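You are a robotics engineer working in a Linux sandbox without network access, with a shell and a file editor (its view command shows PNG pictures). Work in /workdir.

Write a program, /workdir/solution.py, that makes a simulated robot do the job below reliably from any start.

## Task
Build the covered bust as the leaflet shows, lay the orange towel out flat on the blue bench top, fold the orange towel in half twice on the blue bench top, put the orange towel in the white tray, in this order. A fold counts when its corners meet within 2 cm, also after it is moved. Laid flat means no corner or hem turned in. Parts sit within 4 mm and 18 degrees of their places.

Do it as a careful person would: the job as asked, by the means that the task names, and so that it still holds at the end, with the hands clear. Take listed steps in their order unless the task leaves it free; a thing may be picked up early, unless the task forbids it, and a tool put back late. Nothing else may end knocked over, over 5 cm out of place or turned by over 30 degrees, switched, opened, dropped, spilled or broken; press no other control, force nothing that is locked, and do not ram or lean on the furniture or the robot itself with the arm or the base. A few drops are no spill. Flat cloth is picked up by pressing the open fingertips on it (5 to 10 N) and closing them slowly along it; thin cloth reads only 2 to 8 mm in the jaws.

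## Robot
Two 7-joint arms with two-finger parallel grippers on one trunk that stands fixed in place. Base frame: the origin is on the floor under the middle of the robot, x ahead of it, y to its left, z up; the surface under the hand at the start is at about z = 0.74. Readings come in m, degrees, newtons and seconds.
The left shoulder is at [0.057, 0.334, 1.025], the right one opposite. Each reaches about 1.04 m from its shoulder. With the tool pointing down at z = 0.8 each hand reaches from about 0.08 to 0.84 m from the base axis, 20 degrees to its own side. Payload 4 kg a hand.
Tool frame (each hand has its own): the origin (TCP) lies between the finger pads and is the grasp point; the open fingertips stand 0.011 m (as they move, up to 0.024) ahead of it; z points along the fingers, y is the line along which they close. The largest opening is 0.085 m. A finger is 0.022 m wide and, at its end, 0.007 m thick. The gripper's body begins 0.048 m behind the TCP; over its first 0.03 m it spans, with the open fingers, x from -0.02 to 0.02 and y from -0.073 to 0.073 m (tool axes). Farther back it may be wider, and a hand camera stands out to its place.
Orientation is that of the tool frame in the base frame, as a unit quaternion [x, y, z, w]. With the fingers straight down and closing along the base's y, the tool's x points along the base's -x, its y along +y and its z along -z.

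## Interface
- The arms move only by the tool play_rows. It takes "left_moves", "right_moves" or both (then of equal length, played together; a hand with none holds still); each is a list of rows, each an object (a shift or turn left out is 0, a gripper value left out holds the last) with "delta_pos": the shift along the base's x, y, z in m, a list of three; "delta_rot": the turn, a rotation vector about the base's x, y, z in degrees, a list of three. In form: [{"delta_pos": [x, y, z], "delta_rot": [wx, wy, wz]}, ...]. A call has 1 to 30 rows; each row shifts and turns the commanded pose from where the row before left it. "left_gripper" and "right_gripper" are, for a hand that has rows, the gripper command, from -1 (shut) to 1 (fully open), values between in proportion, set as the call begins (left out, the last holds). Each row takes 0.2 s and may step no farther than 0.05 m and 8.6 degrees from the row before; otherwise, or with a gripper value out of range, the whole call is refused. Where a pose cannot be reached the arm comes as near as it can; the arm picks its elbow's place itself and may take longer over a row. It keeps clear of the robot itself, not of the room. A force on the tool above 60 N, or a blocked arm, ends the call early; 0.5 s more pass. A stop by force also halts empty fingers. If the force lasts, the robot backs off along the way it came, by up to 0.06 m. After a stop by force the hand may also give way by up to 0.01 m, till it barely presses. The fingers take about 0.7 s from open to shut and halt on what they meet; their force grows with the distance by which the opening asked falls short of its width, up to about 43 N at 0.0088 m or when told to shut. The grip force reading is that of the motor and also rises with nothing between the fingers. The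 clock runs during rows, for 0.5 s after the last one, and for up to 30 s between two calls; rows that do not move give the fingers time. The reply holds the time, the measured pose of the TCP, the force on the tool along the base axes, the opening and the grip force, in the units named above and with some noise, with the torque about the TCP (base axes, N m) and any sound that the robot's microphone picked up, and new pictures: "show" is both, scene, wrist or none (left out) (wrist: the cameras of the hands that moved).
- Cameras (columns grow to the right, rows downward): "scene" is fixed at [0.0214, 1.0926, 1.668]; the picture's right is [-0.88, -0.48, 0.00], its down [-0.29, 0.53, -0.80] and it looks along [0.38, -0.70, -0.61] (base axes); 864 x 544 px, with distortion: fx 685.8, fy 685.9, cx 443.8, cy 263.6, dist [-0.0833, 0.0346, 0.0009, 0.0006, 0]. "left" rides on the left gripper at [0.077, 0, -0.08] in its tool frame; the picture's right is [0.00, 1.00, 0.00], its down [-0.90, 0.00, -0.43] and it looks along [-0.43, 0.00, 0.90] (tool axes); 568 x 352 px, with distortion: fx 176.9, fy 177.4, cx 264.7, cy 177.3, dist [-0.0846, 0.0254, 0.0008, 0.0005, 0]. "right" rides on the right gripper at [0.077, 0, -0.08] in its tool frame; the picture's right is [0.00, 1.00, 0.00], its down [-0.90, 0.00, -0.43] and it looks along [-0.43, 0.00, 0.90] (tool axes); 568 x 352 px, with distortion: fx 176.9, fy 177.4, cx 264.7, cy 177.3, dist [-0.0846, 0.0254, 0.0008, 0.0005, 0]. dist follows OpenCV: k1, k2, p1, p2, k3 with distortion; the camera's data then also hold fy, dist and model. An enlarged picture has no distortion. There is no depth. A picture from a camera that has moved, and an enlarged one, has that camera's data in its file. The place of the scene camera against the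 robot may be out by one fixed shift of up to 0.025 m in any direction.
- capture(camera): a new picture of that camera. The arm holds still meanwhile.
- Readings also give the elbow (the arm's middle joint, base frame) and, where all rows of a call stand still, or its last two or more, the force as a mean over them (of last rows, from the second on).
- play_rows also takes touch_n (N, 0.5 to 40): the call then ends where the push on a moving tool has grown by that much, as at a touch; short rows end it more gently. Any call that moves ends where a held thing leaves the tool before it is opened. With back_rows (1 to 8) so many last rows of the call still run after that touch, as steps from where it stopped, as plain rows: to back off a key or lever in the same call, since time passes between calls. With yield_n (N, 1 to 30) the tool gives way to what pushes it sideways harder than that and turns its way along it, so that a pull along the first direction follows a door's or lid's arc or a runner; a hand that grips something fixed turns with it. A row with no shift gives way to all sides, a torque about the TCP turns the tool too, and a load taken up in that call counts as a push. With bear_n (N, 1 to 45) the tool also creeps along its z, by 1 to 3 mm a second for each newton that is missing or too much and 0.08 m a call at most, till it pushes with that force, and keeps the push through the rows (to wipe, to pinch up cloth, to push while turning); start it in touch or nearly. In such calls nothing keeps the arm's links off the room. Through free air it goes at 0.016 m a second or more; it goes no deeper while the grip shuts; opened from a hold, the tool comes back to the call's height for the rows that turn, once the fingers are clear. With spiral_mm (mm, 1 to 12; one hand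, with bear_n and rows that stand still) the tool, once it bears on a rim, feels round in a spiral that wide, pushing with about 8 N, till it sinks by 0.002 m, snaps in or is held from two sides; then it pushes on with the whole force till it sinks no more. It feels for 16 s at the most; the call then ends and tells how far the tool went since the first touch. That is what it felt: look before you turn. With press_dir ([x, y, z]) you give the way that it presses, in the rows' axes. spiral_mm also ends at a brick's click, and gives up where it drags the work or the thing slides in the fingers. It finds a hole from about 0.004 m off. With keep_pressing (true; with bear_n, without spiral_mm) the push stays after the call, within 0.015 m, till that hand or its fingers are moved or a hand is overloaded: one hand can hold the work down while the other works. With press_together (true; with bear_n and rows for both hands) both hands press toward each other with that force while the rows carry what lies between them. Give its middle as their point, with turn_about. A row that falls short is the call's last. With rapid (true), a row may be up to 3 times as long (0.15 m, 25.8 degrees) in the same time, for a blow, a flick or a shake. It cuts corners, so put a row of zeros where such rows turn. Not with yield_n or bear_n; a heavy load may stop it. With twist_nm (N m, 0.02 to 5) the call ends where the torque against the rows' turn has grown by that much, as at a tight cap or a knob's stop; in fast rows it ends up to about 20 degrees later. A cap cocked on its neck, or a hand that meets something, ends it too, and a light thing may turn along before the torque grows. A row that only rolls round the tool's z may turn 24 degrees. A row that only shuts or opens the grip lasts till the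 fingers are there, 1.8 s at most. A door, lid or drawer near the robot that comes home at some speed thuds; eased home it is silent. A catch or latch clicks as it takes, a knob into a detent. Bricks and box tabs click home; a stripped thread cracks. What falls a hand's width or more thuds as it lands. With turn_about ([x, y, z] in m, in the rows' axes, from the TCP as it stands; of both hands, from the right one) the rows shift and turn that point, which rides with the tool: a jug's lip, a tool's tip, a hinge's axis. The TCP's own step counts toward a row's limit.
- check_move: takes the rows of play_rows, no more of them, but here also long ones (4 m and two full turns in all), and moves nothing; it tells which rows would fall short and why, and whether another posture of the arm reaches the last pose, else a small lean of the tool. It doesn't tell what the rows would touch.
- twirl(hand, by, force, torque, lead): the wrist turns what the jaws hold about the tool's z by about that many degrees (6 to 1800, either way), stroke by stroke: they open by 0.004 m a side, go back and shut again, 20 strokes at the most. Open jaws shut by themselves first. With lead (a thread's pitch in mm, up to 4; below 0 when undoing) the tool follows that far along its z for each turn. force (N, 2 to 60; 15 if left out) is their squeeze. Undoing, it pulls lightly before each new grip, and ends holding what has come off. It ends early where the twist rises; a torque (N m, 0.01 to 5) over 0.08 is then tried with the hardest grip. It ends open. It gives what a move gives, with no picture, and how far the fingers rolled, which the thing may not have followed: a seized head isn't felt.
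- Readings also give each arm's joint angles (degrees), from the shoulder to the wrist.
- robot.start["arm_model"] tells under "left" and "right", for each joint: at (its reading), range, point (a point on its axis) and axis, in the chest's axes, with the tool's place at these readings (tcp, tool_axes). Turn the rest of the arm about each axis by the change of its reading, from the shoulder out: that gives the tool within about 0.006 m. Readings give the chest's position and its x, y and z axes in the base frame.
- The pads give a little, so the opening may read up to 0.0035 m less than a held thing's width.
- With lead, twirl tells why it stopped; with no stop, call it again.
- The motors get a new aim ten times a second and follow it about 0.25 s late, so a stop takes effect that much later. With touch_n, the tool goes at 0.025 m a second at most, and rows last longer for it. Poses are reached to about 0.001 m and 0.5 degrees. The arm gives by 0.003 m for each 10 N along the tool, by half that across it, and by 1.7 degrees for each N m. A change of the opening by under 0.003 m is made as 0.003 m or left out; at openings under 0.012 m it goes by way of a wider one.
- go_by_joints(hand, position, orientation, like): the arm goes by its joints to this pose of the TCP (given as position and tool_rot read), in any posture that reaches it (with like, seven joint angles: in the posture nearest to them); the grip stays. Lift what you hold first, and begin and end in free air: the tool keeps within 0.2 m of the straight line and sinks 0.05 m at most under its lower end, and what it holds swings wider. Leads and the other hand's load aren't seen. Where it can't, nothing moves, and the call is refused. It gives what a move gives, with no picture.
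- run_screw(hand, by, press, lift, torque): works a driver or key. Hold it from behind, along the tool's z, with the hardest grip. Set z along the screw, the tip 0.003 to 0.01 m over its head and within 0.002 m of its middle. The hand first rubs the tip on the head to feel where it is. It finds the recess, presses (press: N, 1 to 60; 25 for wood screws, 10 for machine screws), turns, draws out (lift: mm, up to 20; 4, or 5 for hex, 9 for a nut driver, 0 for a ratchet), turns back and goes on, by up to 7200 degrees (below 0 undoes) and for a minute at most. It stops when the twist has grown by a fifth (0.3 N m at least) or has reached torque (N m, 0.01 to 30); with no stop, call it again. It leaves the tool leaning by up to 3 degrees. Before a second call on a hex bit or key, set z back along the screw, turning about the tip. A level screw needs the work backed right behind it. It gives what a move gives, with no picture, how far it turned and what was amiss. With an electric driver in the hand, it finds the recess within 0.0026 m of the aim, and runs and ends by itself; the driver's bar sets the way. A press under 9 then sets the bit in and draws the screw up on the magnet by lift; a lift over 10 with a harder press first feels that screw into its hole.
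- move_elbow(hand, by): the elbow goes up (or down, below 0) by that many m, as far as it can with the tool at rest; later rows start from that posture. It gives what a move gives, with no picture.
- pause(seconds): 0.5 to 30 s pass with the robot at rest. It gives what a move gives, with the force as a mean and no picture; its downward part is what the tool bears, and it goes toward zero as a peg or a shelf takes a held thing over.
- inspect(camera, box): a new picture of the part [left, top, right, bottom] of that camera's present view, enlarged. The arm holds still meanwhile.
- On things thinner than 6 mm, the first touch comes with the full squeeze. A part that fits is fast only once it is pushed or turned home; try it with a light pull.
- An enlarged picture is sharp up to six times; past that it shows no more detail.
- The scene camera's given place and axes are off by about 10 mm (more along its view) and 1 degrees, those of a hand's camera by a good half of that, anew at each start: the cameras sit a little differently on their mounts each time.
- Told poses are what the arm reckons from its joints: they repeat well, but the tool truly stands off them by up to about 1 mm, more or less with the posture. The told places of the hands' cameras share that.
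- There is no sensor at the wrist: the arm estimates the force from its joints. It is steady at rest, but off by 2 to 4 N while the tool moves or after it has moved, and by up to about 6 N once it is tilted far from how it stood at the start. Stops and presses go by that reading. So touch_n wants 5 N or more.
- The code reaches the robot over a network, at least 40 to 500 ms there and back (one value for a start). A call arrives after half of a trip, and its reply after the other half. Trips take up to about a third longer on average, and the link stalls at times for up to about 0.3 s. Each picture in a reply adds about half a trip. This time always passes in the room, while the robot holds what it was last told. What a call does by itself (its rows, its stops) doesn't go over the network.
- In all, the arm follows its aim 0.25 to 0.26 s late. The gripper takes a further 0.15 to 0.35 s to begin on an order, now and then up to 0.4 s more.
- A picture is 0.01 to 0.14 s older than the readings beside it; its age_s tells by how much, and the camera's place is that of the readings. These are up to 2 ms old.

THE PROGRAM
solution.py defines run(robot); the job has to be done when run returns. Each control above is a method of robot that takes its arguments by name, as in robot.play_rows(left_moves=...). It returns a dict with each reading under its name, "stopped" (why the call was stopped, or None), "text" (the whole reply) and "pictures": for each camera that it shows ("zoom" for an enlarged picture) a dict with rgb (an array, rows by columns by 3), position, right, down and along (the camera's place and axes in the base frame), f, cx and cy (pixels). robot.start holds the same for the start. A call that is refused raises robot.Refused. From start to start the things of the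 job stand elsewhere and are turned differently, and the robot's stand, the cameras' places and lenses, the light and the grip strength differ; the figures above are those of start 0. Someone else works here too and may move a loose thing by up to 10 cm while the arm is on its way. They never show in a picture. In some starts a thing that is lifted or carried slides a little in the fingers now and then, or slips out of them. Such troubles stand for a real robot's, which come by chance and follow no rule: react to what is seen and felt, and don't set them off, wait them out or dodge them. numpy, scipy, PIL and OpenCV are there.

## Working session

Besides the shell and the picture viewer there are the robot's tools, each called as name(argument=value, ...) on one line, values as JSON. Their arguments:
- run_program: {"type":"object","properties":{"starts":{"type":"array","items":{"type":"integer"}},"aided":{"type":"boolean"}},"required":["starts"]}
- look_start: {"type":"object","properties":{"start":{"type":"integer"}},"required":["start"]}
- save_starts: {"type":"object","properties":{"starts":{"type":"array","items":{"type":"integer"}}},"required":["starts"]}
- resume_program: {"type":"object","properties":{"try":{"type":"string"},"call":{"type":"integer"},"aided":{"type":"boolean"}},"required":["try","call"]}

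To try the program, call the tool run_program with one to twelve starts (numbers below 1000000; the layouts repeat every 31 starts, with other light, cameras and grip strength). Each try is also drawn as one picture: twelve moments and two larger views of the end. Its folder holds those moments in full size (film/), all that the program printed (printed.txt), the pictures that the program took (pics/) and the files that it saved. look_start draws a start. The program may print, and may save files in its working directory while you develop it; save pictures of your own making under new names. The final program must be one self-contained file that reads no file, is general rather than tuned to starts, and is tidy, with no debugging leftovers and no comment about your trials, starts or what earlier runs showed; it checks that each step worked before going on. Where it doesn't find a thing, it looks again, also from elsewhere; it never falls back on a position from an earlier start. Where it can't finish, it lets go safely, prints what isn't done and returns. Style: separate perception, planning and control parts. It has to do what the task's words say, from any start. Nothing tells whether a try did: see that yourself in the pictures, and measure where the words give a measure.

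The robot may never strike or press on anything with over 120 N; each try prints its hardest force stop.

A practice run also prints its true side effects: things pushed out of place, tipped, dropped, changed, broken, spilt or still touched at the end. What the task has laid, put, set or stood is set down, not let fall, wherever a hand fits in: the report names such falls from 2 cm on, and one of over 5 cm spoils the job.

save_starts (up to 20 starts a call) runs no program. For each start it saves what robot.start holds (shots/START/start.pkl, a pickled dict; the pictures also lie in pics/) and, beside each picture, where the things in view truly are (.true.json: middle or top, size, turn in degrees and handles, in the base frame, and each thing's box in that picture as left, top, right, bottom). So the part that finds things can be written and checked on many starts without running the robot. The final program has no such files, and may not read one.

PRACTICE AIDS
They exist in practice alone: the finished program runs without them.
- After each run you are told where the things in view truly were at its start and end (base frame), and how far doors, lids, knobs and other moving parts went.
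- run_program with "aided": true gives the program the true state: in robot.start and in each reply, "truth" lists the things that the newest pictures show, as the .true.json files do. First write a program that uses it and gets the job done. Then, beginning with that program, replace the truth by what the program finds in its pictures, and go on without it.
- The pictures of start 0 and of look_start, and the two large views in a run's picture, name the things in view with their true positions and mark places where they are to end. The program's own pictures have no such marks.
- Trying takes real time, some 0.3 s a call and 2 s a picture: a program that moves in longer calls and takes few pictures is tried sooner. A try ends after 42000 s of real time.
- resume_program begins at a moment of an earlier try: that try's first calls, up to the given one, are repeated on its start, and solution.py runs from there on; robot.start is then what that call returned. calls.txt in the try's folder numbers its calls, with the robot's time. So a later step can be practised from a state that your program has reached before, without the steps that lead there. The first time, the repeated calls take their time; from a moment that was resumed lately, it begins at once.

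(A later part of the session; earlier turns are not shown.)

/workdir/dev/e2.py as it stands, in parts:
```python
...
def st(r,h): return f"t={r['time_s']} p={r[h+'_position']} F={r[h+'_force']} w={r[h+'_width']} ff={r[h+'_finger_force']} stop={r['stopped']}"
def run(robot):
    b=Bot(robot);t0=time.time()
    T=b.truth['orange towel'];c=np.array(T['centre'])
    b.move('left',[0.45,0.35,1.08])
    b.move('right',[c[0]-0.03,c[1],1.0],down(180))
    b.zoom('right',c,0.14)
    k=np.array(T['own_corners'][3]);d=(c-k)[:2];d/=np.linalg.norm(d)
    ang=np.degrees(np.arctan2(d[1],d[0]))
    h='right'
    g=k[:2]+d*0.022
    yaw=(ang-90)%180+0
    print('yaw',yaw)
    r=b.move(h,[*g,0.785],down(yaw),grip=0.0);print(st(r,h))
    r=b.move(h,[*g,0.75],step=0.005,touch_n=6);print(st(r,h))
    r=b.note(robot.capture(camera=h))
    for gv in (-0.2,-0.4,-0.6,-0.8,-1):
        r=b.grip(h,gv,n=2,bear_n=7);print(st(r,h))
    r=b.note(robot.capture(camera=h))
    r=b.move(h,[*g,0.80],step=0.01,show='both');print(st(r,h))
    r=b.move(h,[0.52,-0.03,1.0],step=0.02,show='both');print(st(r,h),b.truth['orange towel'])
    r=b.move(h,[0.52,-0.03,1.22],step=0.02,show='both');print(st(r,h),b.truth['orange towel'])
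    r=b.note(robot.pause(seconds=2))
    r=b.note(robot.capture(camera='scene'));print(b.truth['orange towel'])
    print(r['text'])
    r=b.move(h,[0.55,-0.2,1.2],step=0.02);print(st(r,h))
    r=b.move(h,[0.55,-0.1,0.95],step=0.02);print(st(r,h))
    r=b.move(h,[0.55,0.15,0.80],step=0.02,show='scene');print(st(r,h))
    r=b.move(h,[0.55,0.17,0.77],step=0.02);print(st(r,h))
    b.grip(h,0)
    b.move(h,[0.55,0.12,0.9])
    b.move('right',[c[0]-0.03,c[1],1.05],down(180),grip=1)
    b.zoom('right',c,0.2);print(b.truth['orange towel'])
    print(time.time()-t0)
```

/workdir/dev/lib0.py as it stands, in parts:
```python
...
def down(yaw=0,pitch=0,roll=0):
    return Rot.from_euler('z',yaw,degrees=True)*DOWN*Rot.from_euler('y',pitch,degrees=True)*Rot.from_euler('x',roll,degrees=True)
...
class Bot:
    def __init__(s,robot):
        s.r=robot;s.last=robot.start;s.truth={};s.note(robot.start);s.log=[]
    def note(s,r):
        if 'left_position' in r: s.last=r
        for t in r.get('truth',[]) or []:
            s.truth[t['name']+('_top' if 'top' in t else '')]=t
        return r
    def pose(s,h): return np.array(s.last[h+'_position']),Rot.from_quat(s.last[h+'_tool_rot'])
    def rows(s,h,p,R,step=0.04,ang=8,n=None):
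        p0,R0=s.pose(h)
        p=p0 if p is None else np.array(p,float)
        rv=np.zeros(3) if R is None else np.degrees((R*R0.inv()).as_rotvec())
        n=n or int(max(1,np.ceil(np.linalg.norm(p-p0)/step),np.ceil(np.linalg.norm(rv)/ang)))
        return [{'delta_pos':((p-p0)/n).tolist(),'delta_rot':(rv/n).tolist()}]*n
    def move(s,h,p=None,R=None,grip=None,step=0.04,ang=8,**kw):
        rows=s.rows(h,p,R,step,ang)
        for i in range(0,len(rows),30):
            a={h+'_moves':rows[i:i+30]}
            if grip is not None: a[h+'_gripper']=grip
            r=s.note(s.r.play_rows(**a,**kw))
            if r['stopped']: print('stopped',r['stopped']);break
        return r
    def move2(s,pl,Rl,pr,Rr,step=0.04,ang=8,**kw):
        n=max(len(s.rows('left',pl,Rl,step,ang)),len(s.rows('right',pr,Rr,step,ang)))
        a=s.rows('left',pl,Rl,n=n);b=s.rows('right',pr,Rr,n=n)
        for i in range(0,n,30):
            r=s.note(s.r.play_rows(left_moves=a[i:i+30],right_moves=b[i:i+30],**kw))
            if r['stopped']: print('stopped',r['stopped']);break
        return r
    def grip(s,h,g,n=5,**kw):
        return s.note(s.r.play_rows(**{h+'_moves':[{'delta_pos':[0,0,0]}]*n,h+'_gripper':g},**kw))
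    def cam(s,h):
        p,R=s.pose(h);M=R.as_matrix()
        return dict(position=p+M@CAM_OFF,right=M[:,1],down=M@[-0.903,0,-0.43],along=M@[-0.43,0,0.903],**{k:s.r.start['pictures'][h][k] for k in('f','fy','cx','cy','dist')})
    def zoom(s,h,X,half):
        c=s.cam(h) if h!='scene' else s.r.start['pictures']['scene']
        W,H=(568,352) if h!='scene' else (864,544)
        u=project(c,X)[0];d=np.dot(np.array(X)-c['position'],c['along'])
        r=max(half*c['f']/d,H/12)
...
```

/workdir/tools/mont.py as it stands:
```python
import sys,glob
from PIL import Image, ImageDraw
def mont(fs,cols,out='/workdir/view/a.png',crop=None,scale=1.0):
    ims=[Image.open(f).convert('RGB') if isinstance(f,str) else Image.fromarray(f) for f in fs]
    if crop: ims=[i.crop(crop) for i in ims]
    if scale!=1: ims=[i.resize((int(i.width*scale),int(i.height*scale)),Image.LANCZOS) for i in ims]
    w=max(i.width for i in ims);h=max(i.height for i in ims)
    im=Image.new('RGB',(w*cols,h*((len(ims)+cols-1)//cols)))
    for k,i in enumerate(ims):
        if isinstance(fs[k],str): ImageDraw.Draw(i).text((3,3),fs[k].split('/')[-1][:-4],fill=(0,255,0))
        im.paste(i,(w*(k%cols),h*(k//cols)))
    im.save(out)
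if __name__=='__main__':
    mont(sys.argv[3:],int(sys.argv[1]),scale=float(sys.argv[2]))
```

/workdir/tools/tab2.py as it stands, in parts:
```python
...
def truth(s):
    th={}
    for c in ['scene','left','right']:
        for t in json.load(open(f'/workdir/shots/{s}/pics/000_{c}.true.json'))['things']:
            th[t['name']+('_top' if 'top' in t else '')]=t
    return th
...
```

```bash
cd /workdir; cat runs/006*/calls.txt; ls runs/006*/; python3 tools/mont.py 4 0.5 runs/006*/film/*.png
```

```text
1 1.1 s play_rows
2 4.3 s play_rows
3 4.6 s inspect
4 6.4 s play_rows
5 11.9 s play_rows
6 13.5 s play_rows
7 13.7 s capture
8 15.4 s play_rows
9 16.9 s play_rows
10 18.3 s play_rows
11 19.8 s play_rows
12 21.2 s play_rows
13 21.4 s capture
14 22.7 s play_rows
15 25.3 s play_rows
16 27.1 s play_rows
17 30.1 s pause
18 30.4 s capture
19 31.4 s play_rows
20 33.6 s play_rows
21 37.2 s play_rows
22 38.2 s play_rows
23 40.6 s play_rows
24 41.5 s play_rows
25 43.1 s play_rows
26 43.4 s inspect
calls.txt
film
film.png
pics
printed.txt
solution.py
```

View /workdir/view/a.png

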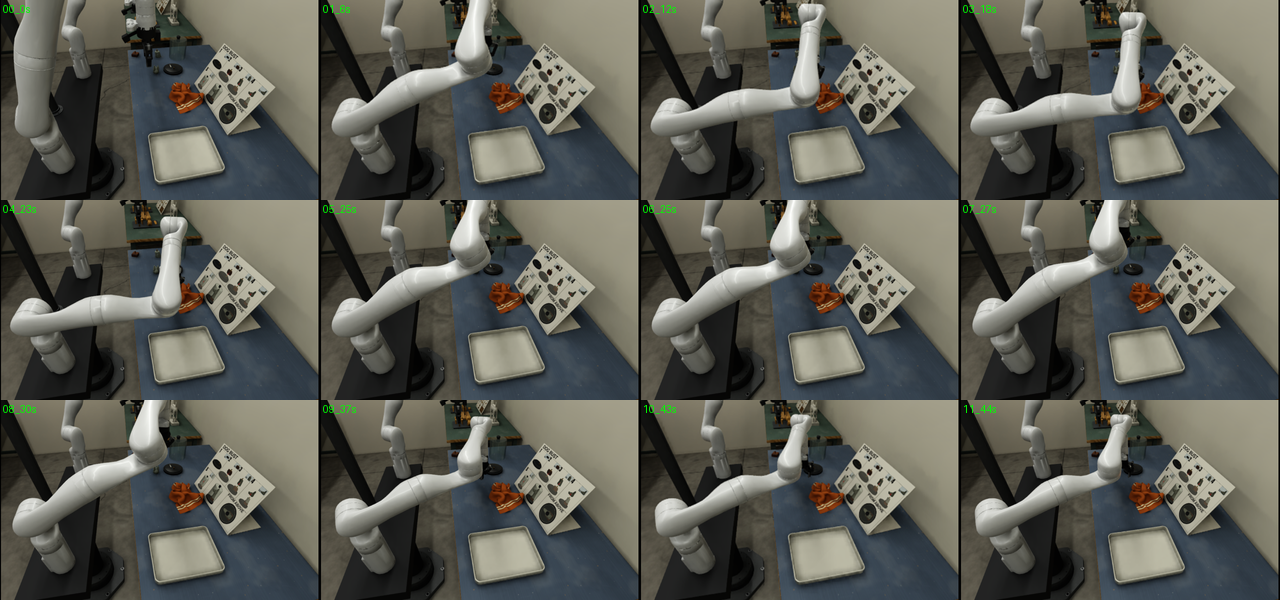

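```bash
cd /workdir; python3 - <<'E'
s=open('dev/lib0.py').read()
a=s.index("    def rows(s");b=s.index("    def grip(s")
s=s[:a]+'''    def rows(s,h,p,R,step=0.04,ang=8,n=None):
        p0,R0=s.pose(h)
        p=p0 if p is None else np.array(p,float)
        a0=np.array(s.ang[h],float);a1=a0 if R is None else np.array(list(np.atleast_1d(R))+[0,0],float)[:3]
        n=n or int(max(1,np.ceil(np.linalg.norm(p-p0)/step),np.ceil(np.linalg.norm(a1-a0)/ang)))
        out=[];Rp=R0
        for i in range(1,n+1):
            Ri=down(*(a0+(a1-a0)*i/n))
            out.append({'delta_pos':((p-p0)/n).tolist(),'delta_rot':np.degrees((Ri*Rp.inv()).as_rotvec()).tolist()});Rp=Ri
        return out,a1
    def chk(s,h,p,r):
        if p is not None and np.linalg.norm(np.array(r[h+'_position'])-p)>0.004 and not r['stopped']: print('SHORT',h,np.round(p,3),r[h+'_position'],r[h+'_joint angles'],r['text'][:200].split('time_s')[0])
    def move(s,h,p=None,R=None,grip=None,step=0.04,ang=8,**kw):
        rows,s.ang[h]=s.rows(h,p,R,step,ang)
        for i in range(0,len(rows),30):
            a={h+'_moves':rows[i:i+30]}
            if grip is not None: a[h+'_gripper']=grip
            r=s.note(s.r.play_rows(**a,**kw))
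            if r['stopped']: print('stopped',r['stopped']);break
        s.chk(h,p,r)
        return r
    def move2(s,pl,Rl,pr,Rr,step=0.04,ang=8,**kw):
        n=max(len(s.rows('left',pl,Rl,step,ang)[0]),len(s.rows('right',pr,Rr,step,ang)[0]))
        a,s.ang['left']=s.rows('left',pl,Rl,n=n);b,s.ang['right']=s.rows('right',pr,Rr,n=n)
        for i in range(0,n,30):
            r=s.note(s.r.play_rows(left_moves=a[i:i+30],right_moves=b[i:i+30],**kw))
            if r['stopped']: print('stopped',r['stopped']);break
        s.chk('left',pl,r);s.chk('right',pr,r)
        return r
'''+s[b:]
s=s.replace("s.log=[]","s.log=[];s.ang={'left':[0,0,0],'right':[0,0,0]}")
s+='''def st(r,h): return f"t={r['time_s']} p={r[h+'_position']} F={r[h+'_force']} w={r[h+'_width']} ff={r[h+'_finger_force']}"
def tw(b):
    t=b.truth['orange towel'];return f"{t['own_corners']} open {t['lies_open']} top {t['top_z']}"
'''
open('dev/lib0.py','w').write(s)
e=open('dev/e2.py').read()
e=e.replace("down(180)","180").replace("down(yaw)","yaw").replace("b.truth['orange towel'])","tw(b))")
e='\n'.join(l for l in e.split('\n') if not l.startswith('def st'))
e=e.replace("    print(r['text'])\n","")
open('dev/e2.py','w').write(e)
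E
cat dev/lib0.py dev/e2.py > solution.py
```

```text
(no output)
```

run_program(starts=[6], aided=true)

```text
start 6: the program crashed; ended at 5 s after 4 calls; force stops 0; side effects: none; picture: runs/007_start6/film.png
truly, at the start (base frame, m): walnut plinth middle [0.42, 0.542, 0.761], turned -26.0 degrees; grey bust neck middle [0.59, 0.495, 0.772], turned 21.0 degrees; grey bust head middle [0.543, 0.291, 0.773], turned -93.0 degrees; clear dust cover middle [0.74, 0.471, 0.825], turned 166.0 degrees; orange towel middle [0.669, -0.003, 0.76], its own corners [[0.632, 0.027, 0.741], [0.718, 0.101, 0.759], [0.723, -0.003, 0.758], [0.605, -0.134, 0.741]], 30% lying open; blue bench top top [0.72, 0.0, 0.74], turned -90.0 degrees; white tray top [0.56, -0.37, 0.744], turned -90.0 degrees; bust stand middle [0.665, 0.29, 0.757], turned -90.0 degrees; white tray middle [0.56, -0.37, 0.755], turned -90.0 degrees
truly, at the end (base frame, m): walnut plinth middle [0.42, 0.542, 0.761], turned -26.0 degrees; grey bust neck middle [0.59, 0.495, 0.772], turned 21.0 degrees; grey bust head middle [0.543, 0.291, 0.773], turned -93.0 degrees; clear dust cover middle [0.74, 0.471, 0.825], turned 166.0 degrees; orange towel middle [0.669, -0.003, 0.76], its own corners [[0.632, 0.027, 0.741], [0.718, 0.101, 0.759], [0.723, -0.003, 0.758], [0.605, -0.134, 0.741]], 30% lying open; blue bench top top [0.72, 0.0, 0.74], turned -90.0 degrees; white tray top [0.56, -0.37, 0.744], turned -90.0 degrees; bust stand middle [0.665, 0.29, 0.757], turned -90.0 degrees; leaflet middle [0.872, -0.097, 0.873], turned -86.0 degrees; white tray middle [0.56, -0.37, 0.755], turned -90.0 degrees
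SHORT right [ 0.639 -0.003  1.   ] [0.5232, -0.0505, 1.0302] [4.0, 68.1, -111.1, 63.1, 78.3, 117.5, 174.9] 
yaw 153.96219571458934
Traceback (most recent call last):
  File "solution.py", line 81, in run
    r=b.move(h,[*g,0.785],yaw,grip=0.0);print(st(r,h))
  File "solution.py", line 40, in move
    r=s.note(s.r.play_rows(**a,**kw))
             ~~~~~~~~~~~~~^^^^^^^^^^
Refused: row 1 steps farther than a row can; nothing moved
```

```bash
cd /workdir; python3 tools/mont.py 3 0.66 $(ls runs/007*/pics/*.png | tail -n +4)
```

```text
(no output)
```

View /workdir/view/a.png

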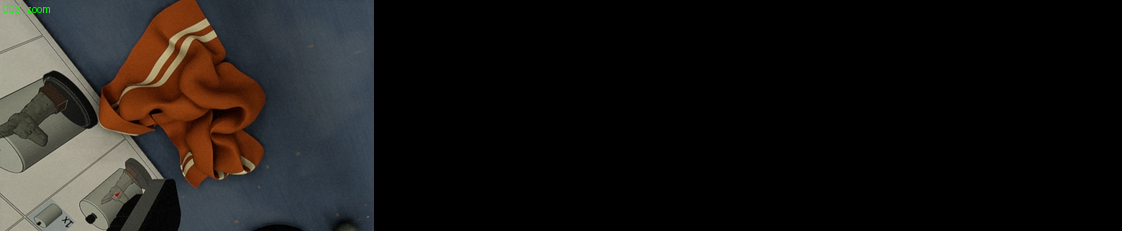

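```bash
cd /workdir; sed -i "s/,1.0\],180)/,1.0],-180)/; s/1.05\],180,/1.05],-180,/; s/yaw=(ang-90)%180+0/yaw=(ang-90)%180-180/" dev/e2.py; cat dev/lib0.py dev/e2.py > solution.py
```

```text
(no output)
```

run_program(starts=[6], aided=true)

```text
start 6: the program ran to its end; ended at 59 s after 25 calls; force stops 0; side effects: none; picture: runs/008_start6/film.png
truly, at the start (base frame, m): walnut plinth middle [0.42, 0.542, 0.761], turned -26.0 degrees; grey bust neck middle [0.59, 0.495, 0.772], turned 21.0 degrees; grey bust head middle [0.543, 0.291, 0.773], turned -93.0 degrees; clear dust cover middle [0.74, 0.471, 0.825], turned 166.0 degrees; orange towel middle [0.669, -0.003, 0.76], its own corners [[0.632, 0.027, 0.741], [0.718, 0.101, 0.759], [0.723, -0.003, 0.758], [0.605, -0.134, 0.741]], 30% lying open; blue bench top top [0.72, 0.0, 0.74], turned -90.0 degrees; white tray top [0.56, -0.37, 0.744], turned -90.0 degrees; bust stand middle [0.665, 0.29, 0.757], turned -90.0 degrees; white tray middle [0.56, -0.37, 0.755], turned -90.0 degrees
truly, at the end (base frame, m): walnut plinth middle [0.42, 0.542, 0.761], turned -26.0 degrees; grey bust neck middle [0.59, 0.495, 0.772], turned 21.0 degrees; grey bust head middle [0.543, 0.291, 0.773], turned -93.0 degrees; clear dust cover middle [0.74, 0.471, 0.825], turned 166.0 degrees; orange towel middle [0.552, 0.004, 0.751], its own corners [[0.547, -0.105, 0.75], [0.547, -0.142, 0.741], [0.648, -0.039, 0.741], [0.543, 0.167, 0.76]], 47% lying open; blue bench top top [0.72, 0.0, 0.74], turned -90.0 degrees; white tray top [0.56, -0.37, 0.744], turned -90.0 degrees; leaflet middle [0.872, -0.097, 0.873], turned -86.0 degrees; bust stand middle [0.665, 0.29, 0.757], turned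 -90.0 degrees
yaw -26.037804285410658
t=11.5 p=[0.6153, -0.1138, 0.7841] F=[0.1, -1.0, 0.3] w=0.0432 ff=0.0
stopped stopped in row 6 (right hand): the force on the tool changed by as much as was asked; the commanded pose now lies on the row's line, as far along as the tool got
t=13.5 p=[0.6152, -0.1139, 0.7644] F=[0.1, -1.5, 1.0] w=0.0432 ff=0.1
t=15.6 p=[0.6161, -0.113, 0.7649] F=[-0.8, -0.9, 7.5] w=0.0343 ff=0.5
t=17.2 p=[0.6164, -0.112, 0.7657] F=[1.5, 0.4, 7.2] w=0.0248 ff=1.0
t=18.7 p=[0.6163, -0.1119, 0.7661] F=[1.2, 0.6, 7.2] w=0.0158 ff=1.1
t=20.2 p=[0.616, -0.113, 0.7662] F=[0.1, -0.3, 7.9] w=0.0083 ff=0.8
t=22.3 p=[0.6165, -0.113, 0.7666] F=[0.7, 0.0, 7.4] w=0.0023 ff=34.8
SHORT right [ 0.615 -0.114  0.8  ] [0.6124, -0.1154, 0.795] [13.4, 53.8, -15.7, 71.4, 15.4, 57.0, 122.3] 
t=24.2 p=[0.6124, -0.1154, 0.795] F=[0.0, -0.7, -0.3] w=0.0023 ff=34.4
t=28.6 p=[0.5203, -0.0295, 1.0003] F=[-0.2, -0.1, -0.7] w=0.0023 ff=35.3 [[0.549, 0.14, 0.741], [0.71, 0.057, 0.753], [0.567, -0.033, 0.771], [0.518, -0.03, 0.974]] open 0.33 top 0.986
SHORT right [ 0.52 -0.03  1.22] [0.5197, -0.0308, 1.1899] [31.5, 39.9, -7.0, 21.6, 5.2, 117.8, 119.9] 
t=31.8 p=[0.5197, -0.0308, 1.1899] F=[-0.9, -0.9, 0.1] w=0.0023 ff=35.5 [[0.508, -0.084, 0.866], [0.53, 0.025, 0.753], [0.589, -0.044, 0.956], [0.518, -0.031, 1.164]] open 0.15 top 1.175
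[[0.482, -0.083, 0.864], [0.524, 0.026, 0.752], [0.57, -0.028, 0.956], [0.518, -0.031, 1.163]] open 0.15 top 1.175
t=38.5 p=[0.5503, -0.1998, 1.2015] F=[-1.4, -1.0, -0.9] w=0.0023 ff=34.4
t=42.1 p=[0.5502, -0.0997, 0.949] F=[-0.4, -0.5, 0.8] w=0.0023 ff=34.2
t=45.9 p=[0.5501, 0.1486, 0.8005] F=[0.9, -1.4, -0.5] w=0.0023 ff=34.5
t=47.1 p=[0.5504, 0.1699, 0.7707] F=[-0.5, -0.7, 1.4] w=0.0026 ff=34.8
SHORT right [ 0.639 -0.003  1.05 ] [0.6322, 0.0032, 1.0413] [32.0, 62.5, 76.9, 2.1, -75.8, 116.5, -22.1] 
[[0.547, -0.105, 0.75], [0.547, -0.142, 0.741], [0.648, -0.039, 0.741], [0.543, 0.167, 0.76]] open 0.47 top 0.785
116.28673243522644
```

```bash
cd /workdir; python3 tools/mont.py 3 0.66 $(ls runs/008*/pics/*.png | tail -n +4)
```

```text
(no output)
```

View /workdir/view/a.png

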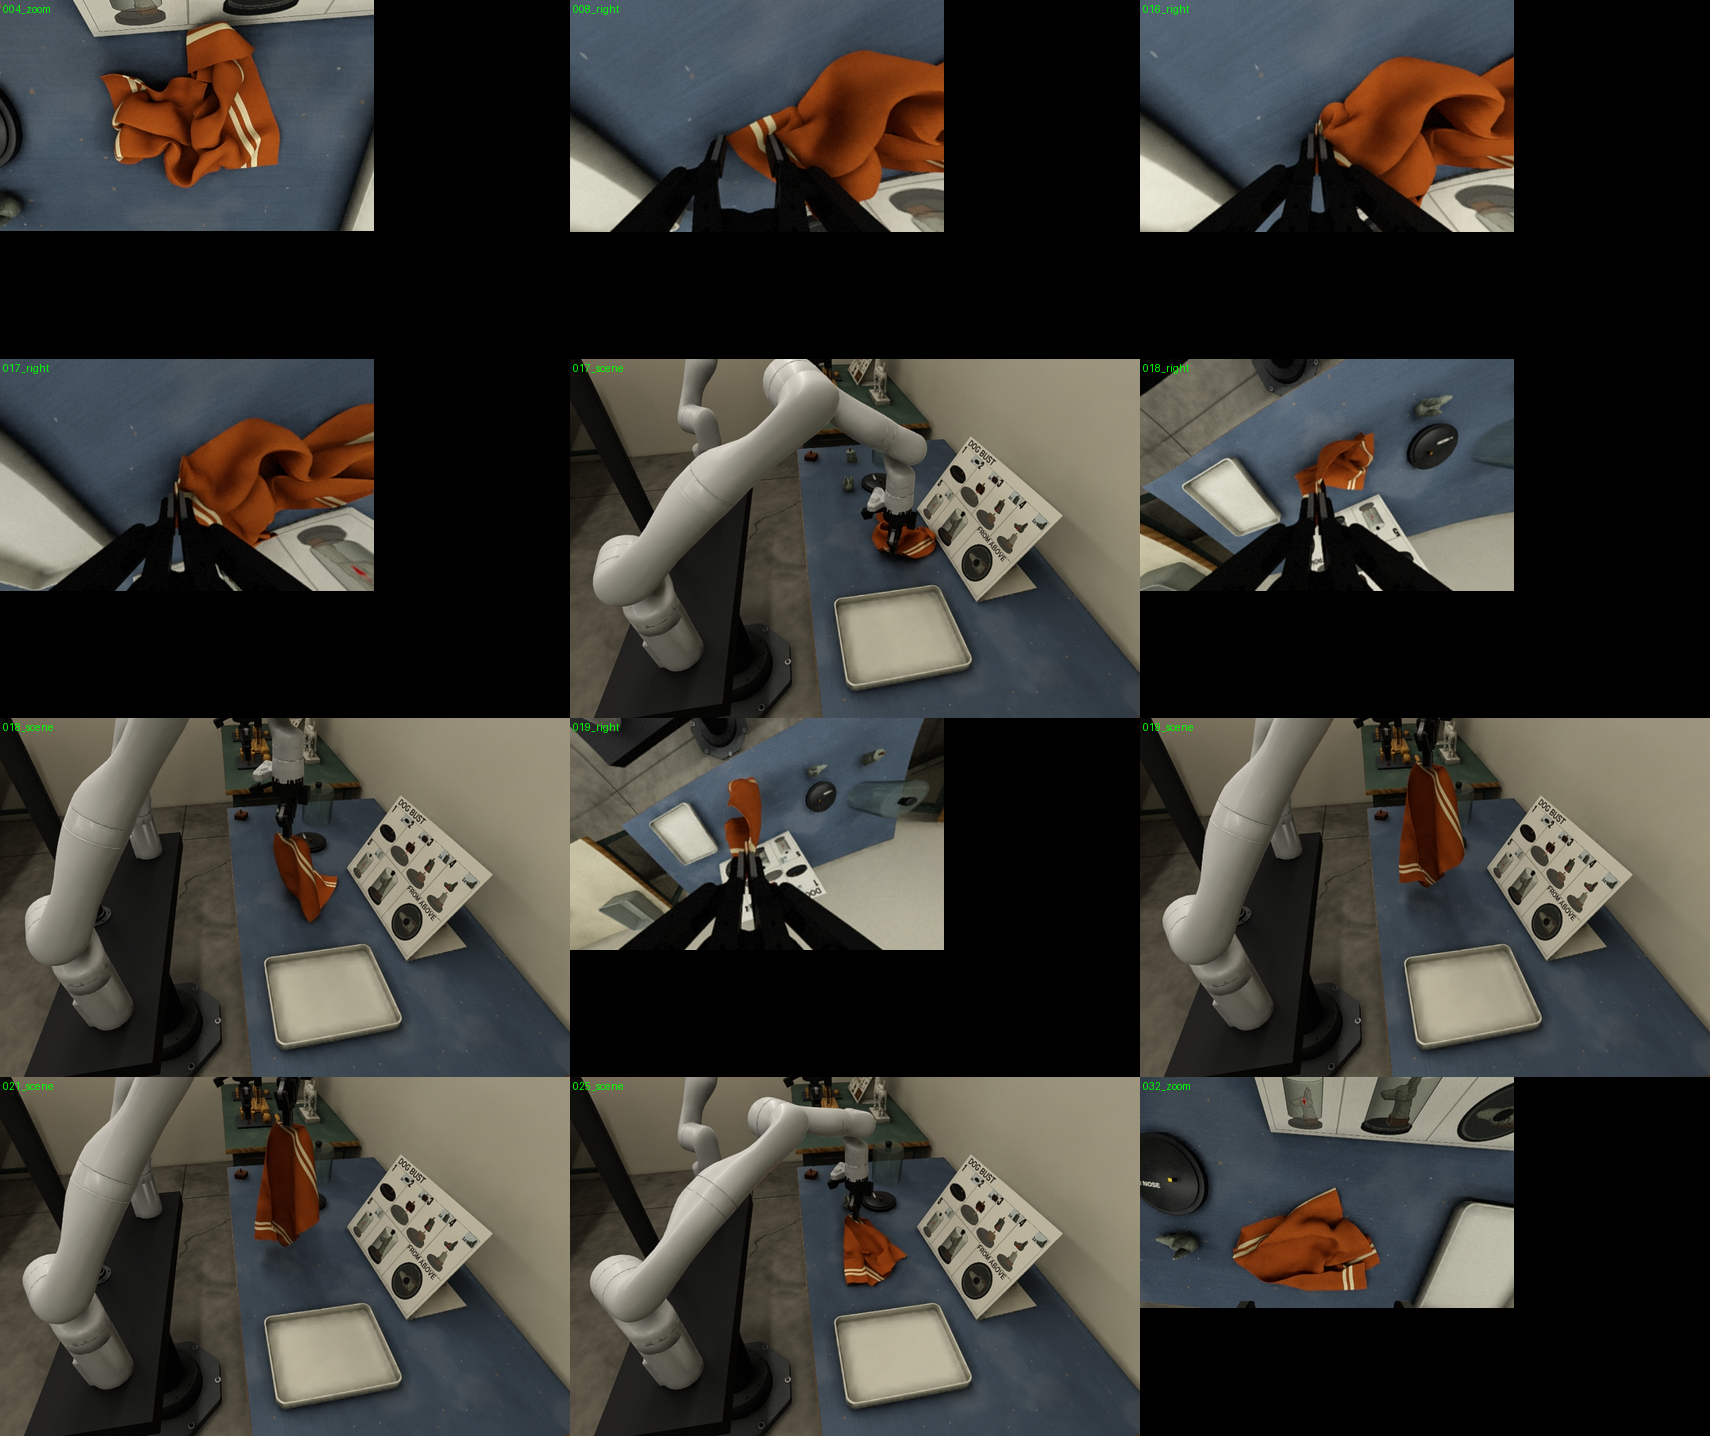

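```bash
cd /workdir; cat > dev/lib0.py <<'E'
import numpy as np, cv2, pickle, time
from scipy.spatial.transform import Rotation as Rot
DOWN=Rot.from_quat([0,1,0,0])
CAM_OFF=np.array([0.077,0,-0.08])
def att(a):
    yaw,tx,ty=a
    return Rot.from_rotvec([ty,-tx,0],degrees=True)*Rot.from_euler('z',yaw,degrees=True)*DOWN
def unatt(R,h):
    z=R.apply([0,0,1]);s=np.hypot(*z[:2]);t=np.degrees(np.arctan2(s,-z[2]))*z[:2]/max(s,1e-9)
    y=(Rot.from_rotvec([t[1],-t[0],0],degrees=True).inv()*R*DOWN.inv()).as_rotvec(degrees=True)[2]
    y=(y+45)%360-45 if h=='left' else (y+315)%360-315
    return np.array([y,*t])
def project(p,X):
    X=np.atleast_2d(X)-p['position']
    z=X@p['along'];x=X@p['right']/z;y=X@p['down']/z
    if 'dist' in p:
        k1,k2,p1,p2,k3=p['dist'];r2=x*x+y*y;s=1+k1*r2+k2*r2*r2
        x,y=x*s+2*p1*x*y+p2*(r2+2*x*x),y*s+p1*(r2+2*y*y)+2*p2*x*y
    return np.stack([p['f']*x+p['cx'],p.get('fy',p['f'])*y+p['cy']],-1)
def G(w): return float(np.clip(w/0.085*2-1,-1,1))
class Bot:
    def __init__(s,robot):
        s.r=robot;s.truth={};s.intr={}
        r=robot.start
        if 'left_position' not in r: r=robot.pause(seconds=0.5)
        s.note(robot.start);s.note(r)
    def note(s,r):
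        if 'left_position' in r: s.last=r
        for t in r.get('truth',[]) or []:
            s.truth[t['name']+('_top' if 'top' in t else '')]=t
        for k,p in (r.get('pictures') or {}).items():
            if k!='zoom': s.intr[k]=p
        return r
    def pose(s,h): return np.array(s.last[h+'_position']),Rot.from_quat(s.last[h+'_tool_rot'])
    def path(s,step=0.04,ang=8,grip=None,settle=0,quiet=False,**kw):
        """left=/right=: list of (pos,att) waypoints"""
        ways={h:kw.pop(h) for h in('left','right') if h in kw}
        cur={h:(s.pose(h)[0],unatt(s.pose(h)[1],h)) for h in ways};rows={h:[] for h in ways}
        for i in range(len(next(iter(ways.values())))):
            nx={}
            for h in ways:
                p,a=ways[h][i]
                nx[h]=(cur[h][0] if p is None else np.array(p,float),cur[h][1] if a is None else np.array(list(np.atleast_1d(a))+[0,0],float)[:3])
            n=int(max(1,*[max(np.ceil(np.linalg.norm(nx[h][0]-cur[h][0])/step),np.ceil(np.linalg.norm(nx[h][1]-cur[h][1])/ang)) for h in ways]))
            for h in ways:
                (p0,a0),(p1,a1)=cur[h],nx[h]
                for j in range(n):
                    rows[h].append({'delta_pos':((p1-p0)/n).tolist(),'delta_rot':(att(a0+(a1-a0)*(j+1)/n)*att(a0+(a1-a0)*j/n).inv()).as_rotvec(degrees=True).tolist()})
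            cur=nx
        for h in ways: rows[h]+=[{'delta_pos':[0,0,0]}]*settle
        N=len(rows[h]);show=kw.pop('show',None)
        for i in range(0,N,30):
            a={h+'_moves':rows[h][i:i+30] for h in ways}
            if grip is not None: a.update({h+'_gripper':G(grip) for h in ways})
            if show and i+30>=N: a['show']=show
            r=s.note(s.r.play_rows(**a,**kw))
            if r['stopped']:
                if 'touch_n' not in kw: print('stopped',r['stopped'])
                return r
        for h in ways:
            if not quiet and np.linalg.norm(s.pose(h)[0]-cur[h][0])>0.007: print('SHORT',h,cur[h][0].round(3),r[h+'_position'],r[h+'_joint angles'],r['text'].split('time_s')[0][:200])
        return r
    def move(s,h,p=None,a=None,**kw): return s.path(**{h:[(p,a)]},**kw)
    def move2(s,pl,al,pr,ar,**kw): return s.path(left=[(pl,al)],right=[(pr,ar)],**kw)
    def grip(s,hs,w,n=2,**kw):
        hs=[hs] if isinstance(hs,str) else hs
        return s.path(**{h:[(None,None)] for h in hs},grip=w,settle=n-1,quiet=True,**kw)
    def cap(s,c): return s.note(s.r.capture(camera=c))['pictures'][c]
    def cam(s,h):
        if h not in s.intr: s.cap(h)
        if h=='scene': return s.intr[h]
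        p,R=s.pose(h);M=R.as_matrix()
        return dict(position=p+M@CAM_OFF,right=M[:,1],down=M@[-0.903,0,-0.43],along=M@[-0.43,0,0.903],**{k:s.intr[h][k] for k in('f','fy','cx','cy','dist')})
    def zoom(s,h,X,half):
        c=s.cam(h)
        W,H=(568,352) if h!='scene' else (864,544)
        u=project(c,X)[0];d=np.dot(np.array(X)-c['position'],c['along'])
        r=max(half*c['f']/d,H/12)
        box=[max(0,int(u[0]-r)),max(0,int(u[1]-r)),min(W,int(u[0]+r)),min(H,int(u[1]+r))]
        r=s.note(s.r.inspect(camera=h,box=box))
        return r['pictures']['zoom']
    def corners(s): return np.array(s.truth['orange towel']['own_corners'])
    def pinch(s,h,xy,yaw,w=0.04,N=7,tilt=(0,0),steps=3):
        s.path(**{h:[([*xy,0.83],[yaw,*tilt]),([*xy,0.777],None)]},grip=w)
        s.move(h,[*xy,0.755],step=0.004,touch_n=5)
        for k in range(1,steps+1):
            r=s.grip(h,w*(1-k/steps),n=2,bear_n=N)
        print('pinch',h,st(r,h))
def st(r,h): return f"t={r['time_s']} p={r[h+'_position']} F={r[h+'_force']} w={r[h+'_width']} ff={r[h+'_finger_force']}"
def tw(b):
    t=b.truth['orange towel'];return f"{t['own_corners']} open {t['lies_open']} top {t['top_z']}"
E
cat > dev/e3.py <<'E'
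def run(robot):
    b=Bot(robot);t0=time.time()
    b.cap('right');k=b.corners();print(tw(b))
    b.move('right',[0.55,-0.15,0.95],-90)
    # left: corner 3, right: corner 0
    b.pinch('left',k[3][:2]+[0,-0.02],90)
    b.move('left',b.pose('left')[0]+[0,0,0.02])
    b.cap('left')
    b.pinch('right',k[0][:2]+[-0.0,0.02],-90)
    b.cap('right')
E
cat dev/lib0.py dev/e3.py > solution.py; python3 - <<'E'
import sys;sys.path.insert(0,'/workdir/dev')
from lib0 import *
import json
from PIL import Image
f='/workdir/runs/008_start6/pics/032_zoom'
p={k:np.array(v) if isinstance(v,list) else v for k,v in json.load(open(f+'.json')).items()}
im=np.array(Image.open(f+'.png').convert('RGB'))
im=cv2.resize(im,None,fx=2,fy=2,interpolation=cv2.INTER_CUBIC)
for i,u in enumerate(project(p,np.array([[0.547, -0.105, 0.75], [0.547, -0.142, 0.741], [0.648, -0.039, 0.741], [0.543, 0.167, 0.76]]))*2):
    cv2.circle(im,tuple(map(int,u)),4,(0,255,0),1);cv2.putText(im,str(i),(int(u[0])+5,int(u[1])),0,0.6,(0,255,0),2)
Image.fromarray(im).save('/workdir/view/a.png')
E
```

```text
(no output)
```

View /workdir/view/a.png

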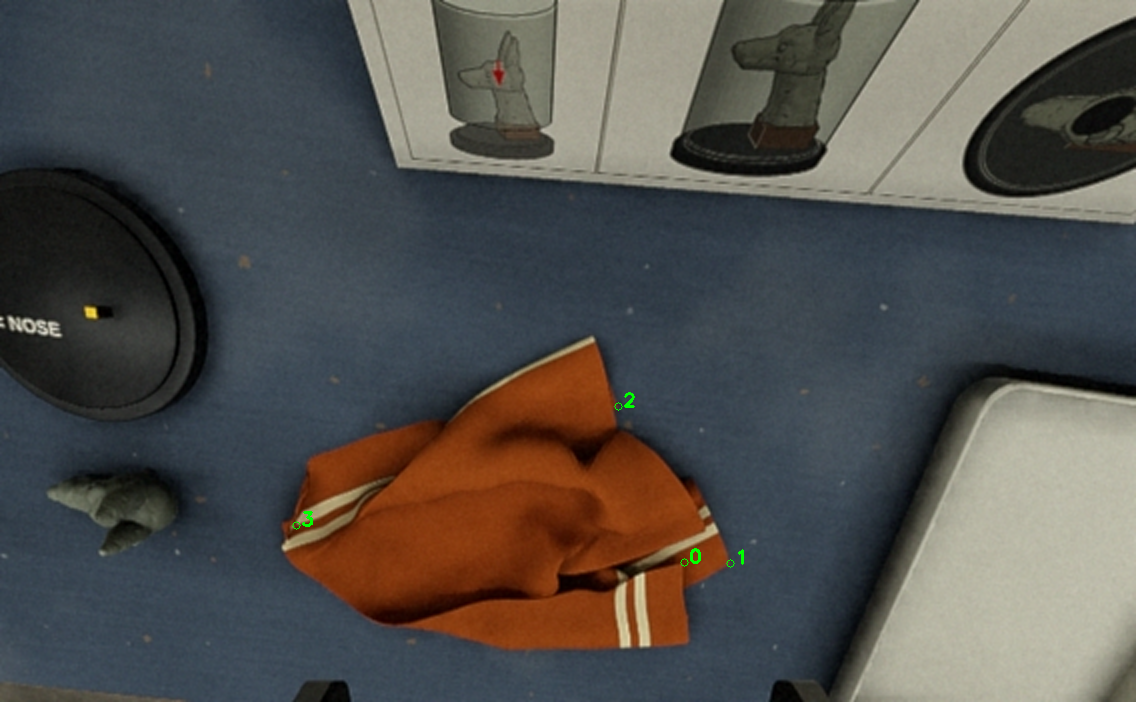

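```bash
cd /workdir; cat >> dev/lib0.py <<'E'
RES=0.001
def topview(p,c,half,z=0.741,res=RES):
    n=int(round(2*half/res));u=(np.arange(n)-(n-1)/2)*res
    X=np.stack([np.broadcast_to((c[0]-u)[:,None],(n,n)),np.broadcast_to((c[1]-u)[None,:],(n,n)),np.full((n,n),z)],-1)
    uv=project(p,X.reshape(-1,3)).reshape(n,n,2).astype(np.float32)
    return cv2.remap(np.ascontiguousarray(p['rgb']),uv[...,0],uv[...,1],cv2.INTER_LINEAR),X[...,:2]
def towelmask(im):
    f=cv2.GaussianBlur(im.astype(np.float32),(0,0),1);R,Gr,B=f[...,0],f[...,1],f[...,2]
    o=((R-B)/(R+B+10)>0.42)&(R>1.45*Gr)
    o=cv2.morphologyEx(o.astype(np.uint8),cv2.MORPH_OPEN,np.ones((3,3),np.uint8))
    o=cv2.morphologyEx(o,cv2.MORPH_CLOSE,cv2.getStructuringElement(cv2.MORPH_ELLIPSE,(13,13)))
    cs,_=cv2.findContours(o,cv2.RETR_EXTERNAL,cv2.CHAIN_APPROX_NONE)
    return max(cs,key=cv2.contourArea)[:,0]
_n=[0]
def look(b,h,c,tag='',pos=None,yaw=None):
    s=1 if h=='left' else -1
    b.move(h,pos if pos is not None else [c[0]-0.04,c[1]+s*0.0,1.08],yaw if yaw is not None else 0,grip=0.085)
    p=b.zoom(h,[*c,0.74],0.27)
    im,X=topview(p,c,0.28);ct=towelmask(im);P=X[ct[:,1],ct[:,0]]
    for i,k in enumerate(b.corners()):
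        u=(int((c[1]-k[1])/RES+280),int((c[0]-k[0])/RES+280));cv2.circle(im,u,4,(0,255,0),1);cv2.putText(im,str(i),(u[0]+5,u[1]),0,0.5,(0,255,0),1)
    cv2.putText(im,tag,(5,20),0,0.6,(255,255,0),1)
    _n[0]+=1;cv2.imwrite(f'top{_n[0]:02d}.png',im[...,::-1]);print(tag,tw(b))
    return P
E
cat > dev/e3.py <<'E'
def run(robot):
    b=Bot(robot);t0=time.time()
    k=b.corners();C=np.array([0.56,0.0])
    b.move('left',[0.45,0.35,1.05])
    b.pinch('right',k[3][:2]+[0.008,0.015],-26,w=0.04)
    b.path(right=[([0.6,-0.1,0.9],None),([0.53,0.1,1.16],[-30,10,10])],step=0.03)
    b.path(right=[([0.53,0.15,1.16],None),([0.53,-0.10,0.95],[-20,0,20]),([0.53,-0.3,0.80],[0,0,30])],step=0.025,show='scene')
    P=look(b,'left',C,'after drag')
    A=b.pose('right')[0][:2]
    d=np.linalg.norm(P-A,axis=1);sel=P[(d>0.22)&(d<0.30)]
    q=sel[np.argmax(np.abs(sel[:,0]-0.53))];s=np.sign(0.53-q[0]);print('P',q)
    b.pinch('left',q+[s*0.015,0],90,w=0.04)
    pl=b.pose('left')[0]
    b.move2([0.55,0.08,0.95],[90,0,0],[0.55,-0.10,0.95],[-20,0,0],step=0.02)
    b.move2([0.55,0.09,1.08],[0,20,0],[0.55,-0.10,1.08],[0,20,0],step=0.02,show='scene')
    for i in range(12):
        r=b.move2(b.pose('left')[0]+[0,0.005,0],None,b.pose('right')[0]-[0,0.005,0],None,settle=2)
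        print(round(r['left_position'][1]-r['right_position'][1],3),r['left_force'],r['right_force'],r['left_width'],r['right_width'])
        if r['right_force'][1]-r['left_force'][1]>8: break
    b.cap('scene');print(tw(b))
    print(time.time()-t0)
E
cat dev/lib0.py dev/e3.py > solution.py
```

```text
(no output)
```

run_program(starts=[6], aided=true)

```text
start 6: the program ran to its end; ended at 69 s after 28 calls; force stops 0; side effects: bu towel is still touched; picture: runs/009_start6/film.png
truly, at the start (base frame, m): walnut plinth middle [0.42, 0.542, 0.761], turned -26.0 degrees; grey bust neck middle [0.59, 0.495, 0.772], turned 21.0 degrees; grey bust head middle [0.543, 0.291, 0.773], turned -93.0 degrees; clear dust cover middle [0.74, 0.471, 0.825], turned 166.0 degrees; orange towel middle [0.669, -0.003, 0.76], its own corners [[0.632, 0.027, 0.741], [0.718, 0.101, 0.759], [0.723, -0.003, 0.758], [0.605, -0.134, 0.741]], 30% lying open; blue bench top top [0.72, 0.0, 0.74], turned -90.0 degrees; white tray top [0.56, -0.37, 0.744], turned -90.0 degrees; bust stand middle [0.665, 0.29, 0.757], turned -90.0 degrees; white tray middle [0.56, -0.37, 0.755], turned -90.0 degrees
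truly, at the end (base frame, m): walnut plinth middle [0.42, 0.542, 0.761], turned -26.0 degrees; grey bust neck middle [0.59, 0.495, 0.772], turned 21.0 degrees; grey bust head middle [0.543, 0.291, 0.773], turned -93.0 degrees; clear dust cover middle [0.74, 0.471, 0.825], turned 166.0 degrees; orange towel middle [0.569, 0.042, 1.014], its own corners [[0.626, 0.123, 0.923], [0.604, 0.085, 0.971], [0.59, -0.04, 0.887], [0.556, -0.149, 1.056]], 21% lying open; blue bench top top [0.72, 0.0, 0.74], turned -90.0 degrees; white tray top [0.56, -0.37, 0.744], turned -90.0 degrees; bust stand middle [0.665, 0.29, 0.757], turned -90.0 degrees; white tray middle [0.56, -0.37, 0.755], turned -90.0 degrees; leaflet middle [0.872, -0.097, 0.873], turned -86.0 degrees
pinch right t=19.1 p=[0.6146, -0.1167, 0.7658] F=[-0.3, 1.2, 7.1] w=0.0026 ff=4.3
after drag [[0.47, -0.042, 0.744], [0.587, 0.006, 0.741], [0.547, -0.14, 0.769], [0.528, -0.289, 0.779]] open 0.32 top 0.795
P [ 0.5935 -0.0135]
pinch left t=48.6 p=[0.5794, -0.0145, 0.7664] F=[1.3, -0.9, 7.7] w=0.002 ff=34.8
0.2 [0.7, -1.2, 0.4] [-0.1, -0.4, 0.6] 0.002 0.0026
0.21 [1.2, -2.7, 0.1] [0.2, -0.2, 0.6] 0.002 0.0026
0.22 [2.1, -2.2, 1.0] [-0.4, -0.3, -0.4] 0.002 0.0026
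0.23 [0.9, -1.3, 1.3] [-0.5, -0.2, -1.4] 0.002 0.0026
0.24 [0.8, -1.9, 0.0] [0.6, -1.1, -1.3] 0.002 0.0026
0.25 [1.6, -1.0, 0.5] [0.8, -0.9, -0.6] 0.002 0.0026
0.26 [0.8, -2.8, 0.8] [0.1, 0.0, -1.3] 0.002 0.0026
0.269 [1.7, -2.2, 0.9] [1.1, 0.2, -0.6] 0.002 0.0026
0.279 [1.9, -4.3, 1.0] [0.9, 1.7, -0.9] 0.002 0.0026
0.287 [1.3, -5.3, -0.2] [1.1, 2.9, -0.3] 0.0023 0.0026
[[0.625, 0.123, 0.923], [0.604, 0.086, 0.971], [0.592, -0.038, 0.887], [0.556, -0.149, 1.056]] open 0.21 top 1.08
222.18560194969177
```

```bash
cd /workdir; python3 tools/mont.py 3 0.66 runs/009*/top*png $(ls runs/009*/pics/*scene.png | tail -n +2)
```

```text
(no output)
```

View /workdir/view/a.png

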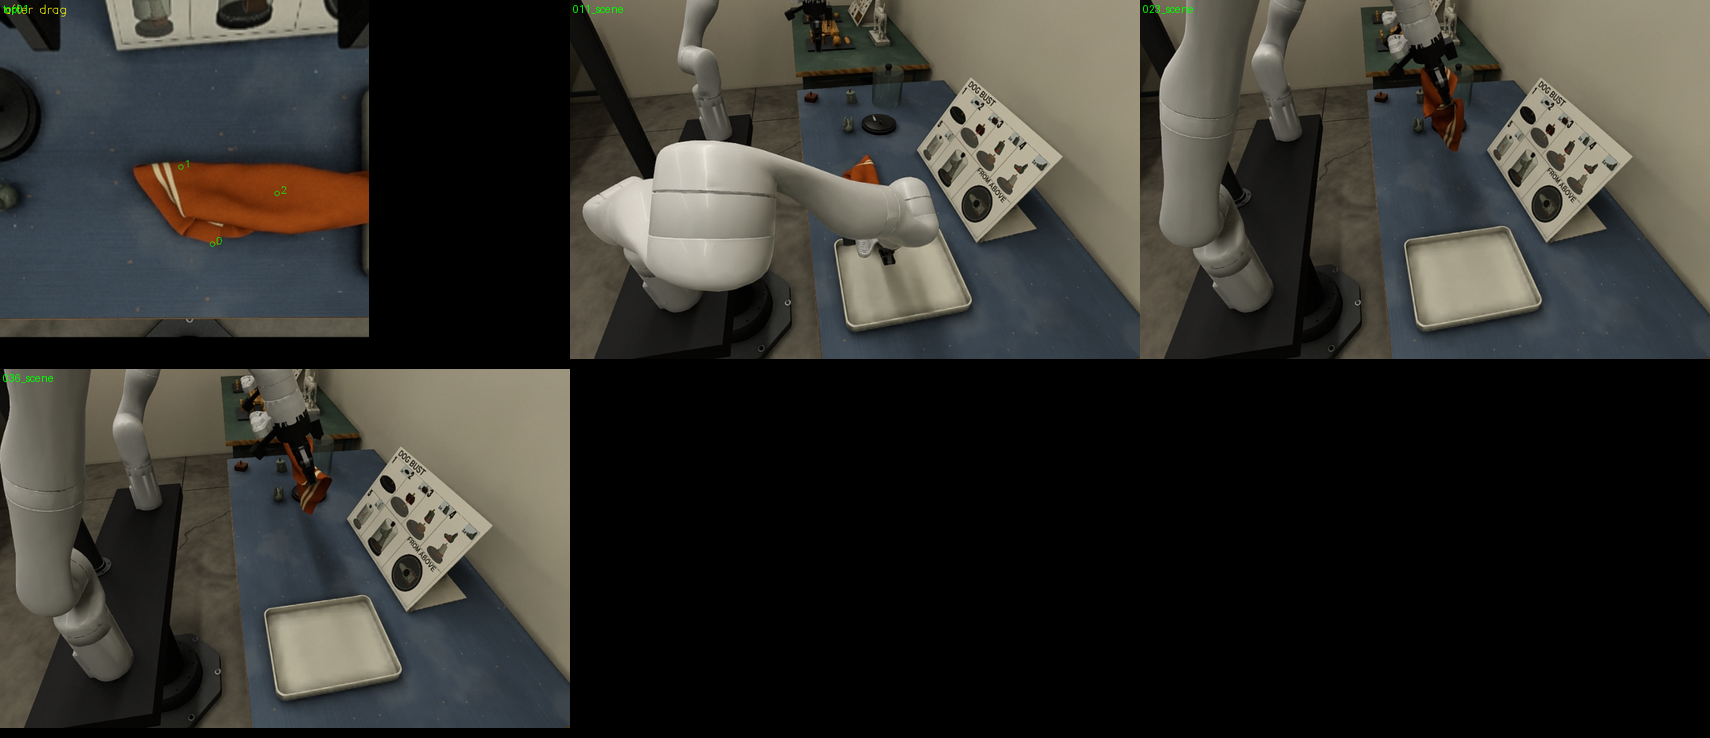

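```bash
cd /workdir; which gcc cc g++ clang tcc rustc go; python3 -c "import numba" ; cat > dev/e4.py <<'E'
def aim(Q,a,dist,lean=10):
    """TCP so that the camera sees Q at distance dist, lean degrees from the tool axis"""
    R=att(a);v=np.array([-np.sin(np.radians(lean)),0,np.cos(np.radians(lean))])
    return np.array(Q)-R.apply(CAM_OFF+v*dist)
def run(robot):
    b=Bot(robot);t0=time.time();out={'left':[],'right':[]}
    c=np.array(b.truth['orange towel']['centre'][:2])
    Ql=[0.53,0.28,0.74];Qr=[0.53,-0.22,0.74]
    for yaw,tx,ty,d in [(0,0,0,0.36),(60,0,-15,0.32),(120,15,0,0.38),(180,20,0,0.31),(240,0,10,0.33),(180,-10,0,0.31),(90,0,0,0.30)]:
        al=[yaw,tx,ty];ar=[-yaw,tx,-ty]
        b.move2(aim(Ql,al,d),al,aim(Qr,ar,d),ar,settle=1,step=0.045,ang=8.4)
        for h,Q in(('left',Ql),('right',Qr)):
            z=b.zoom(h,Q,0.11);out[h].append((z,b.pose(h)[0],b.last[h+'_tool_rot'],b.last[h+'_joint angles']))
    b.move2([0.45,0.35,1.08],0,[c[0]-0.04,c[1],1.0],0)
    out['towel']=b.zoom('right',[*c,0.75],0.14)
    out['wide']=b.cap('left');out['truth']=b.truth
    pickle.dump(out,open('e4.pkl','wb'))
    print(time.time()-t0)
E
cat dev/lib0.py dev/e4.py > solution.py
```

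```text
which: no gcc in (/usr/local/sbin:/usr/local/bin:/usr/sbin:/usr/bin:/sbin:/bin)
which: no cc in (/usr/local/sbin:/usr/local/bin:/usr/sbin:/usr/bin:/sbin:/bin)
which: no g++ in (/usr/local/sbin:/usr/local/bin:/usr/sbin:/usr/bin:/sbin:/bin)
which: no clang in (/usr/local/sbin:/usr/local/bin:/usr/sbin:/usr/bin:/sbin:/bin)
which: no tcc in (/usr/local/sbin:/usr/local/bin:/usr/sbin:/usr/bin:/sbin:/bin)
which: no rustc in (/usr/local/sbin:/usr/local/bin:/usr/sbin:/usr/bin:/sbin:/bin)
which: no go in (/usr/local/sbin:/usr/local/bin:/usr/sbin:/usr/bin:/sbin:/bin)
Traceback (most recent call last):
  File "<string>", line 1, in <module>
    import numba
ModuleNotFoundError: No module named 'numba'
```

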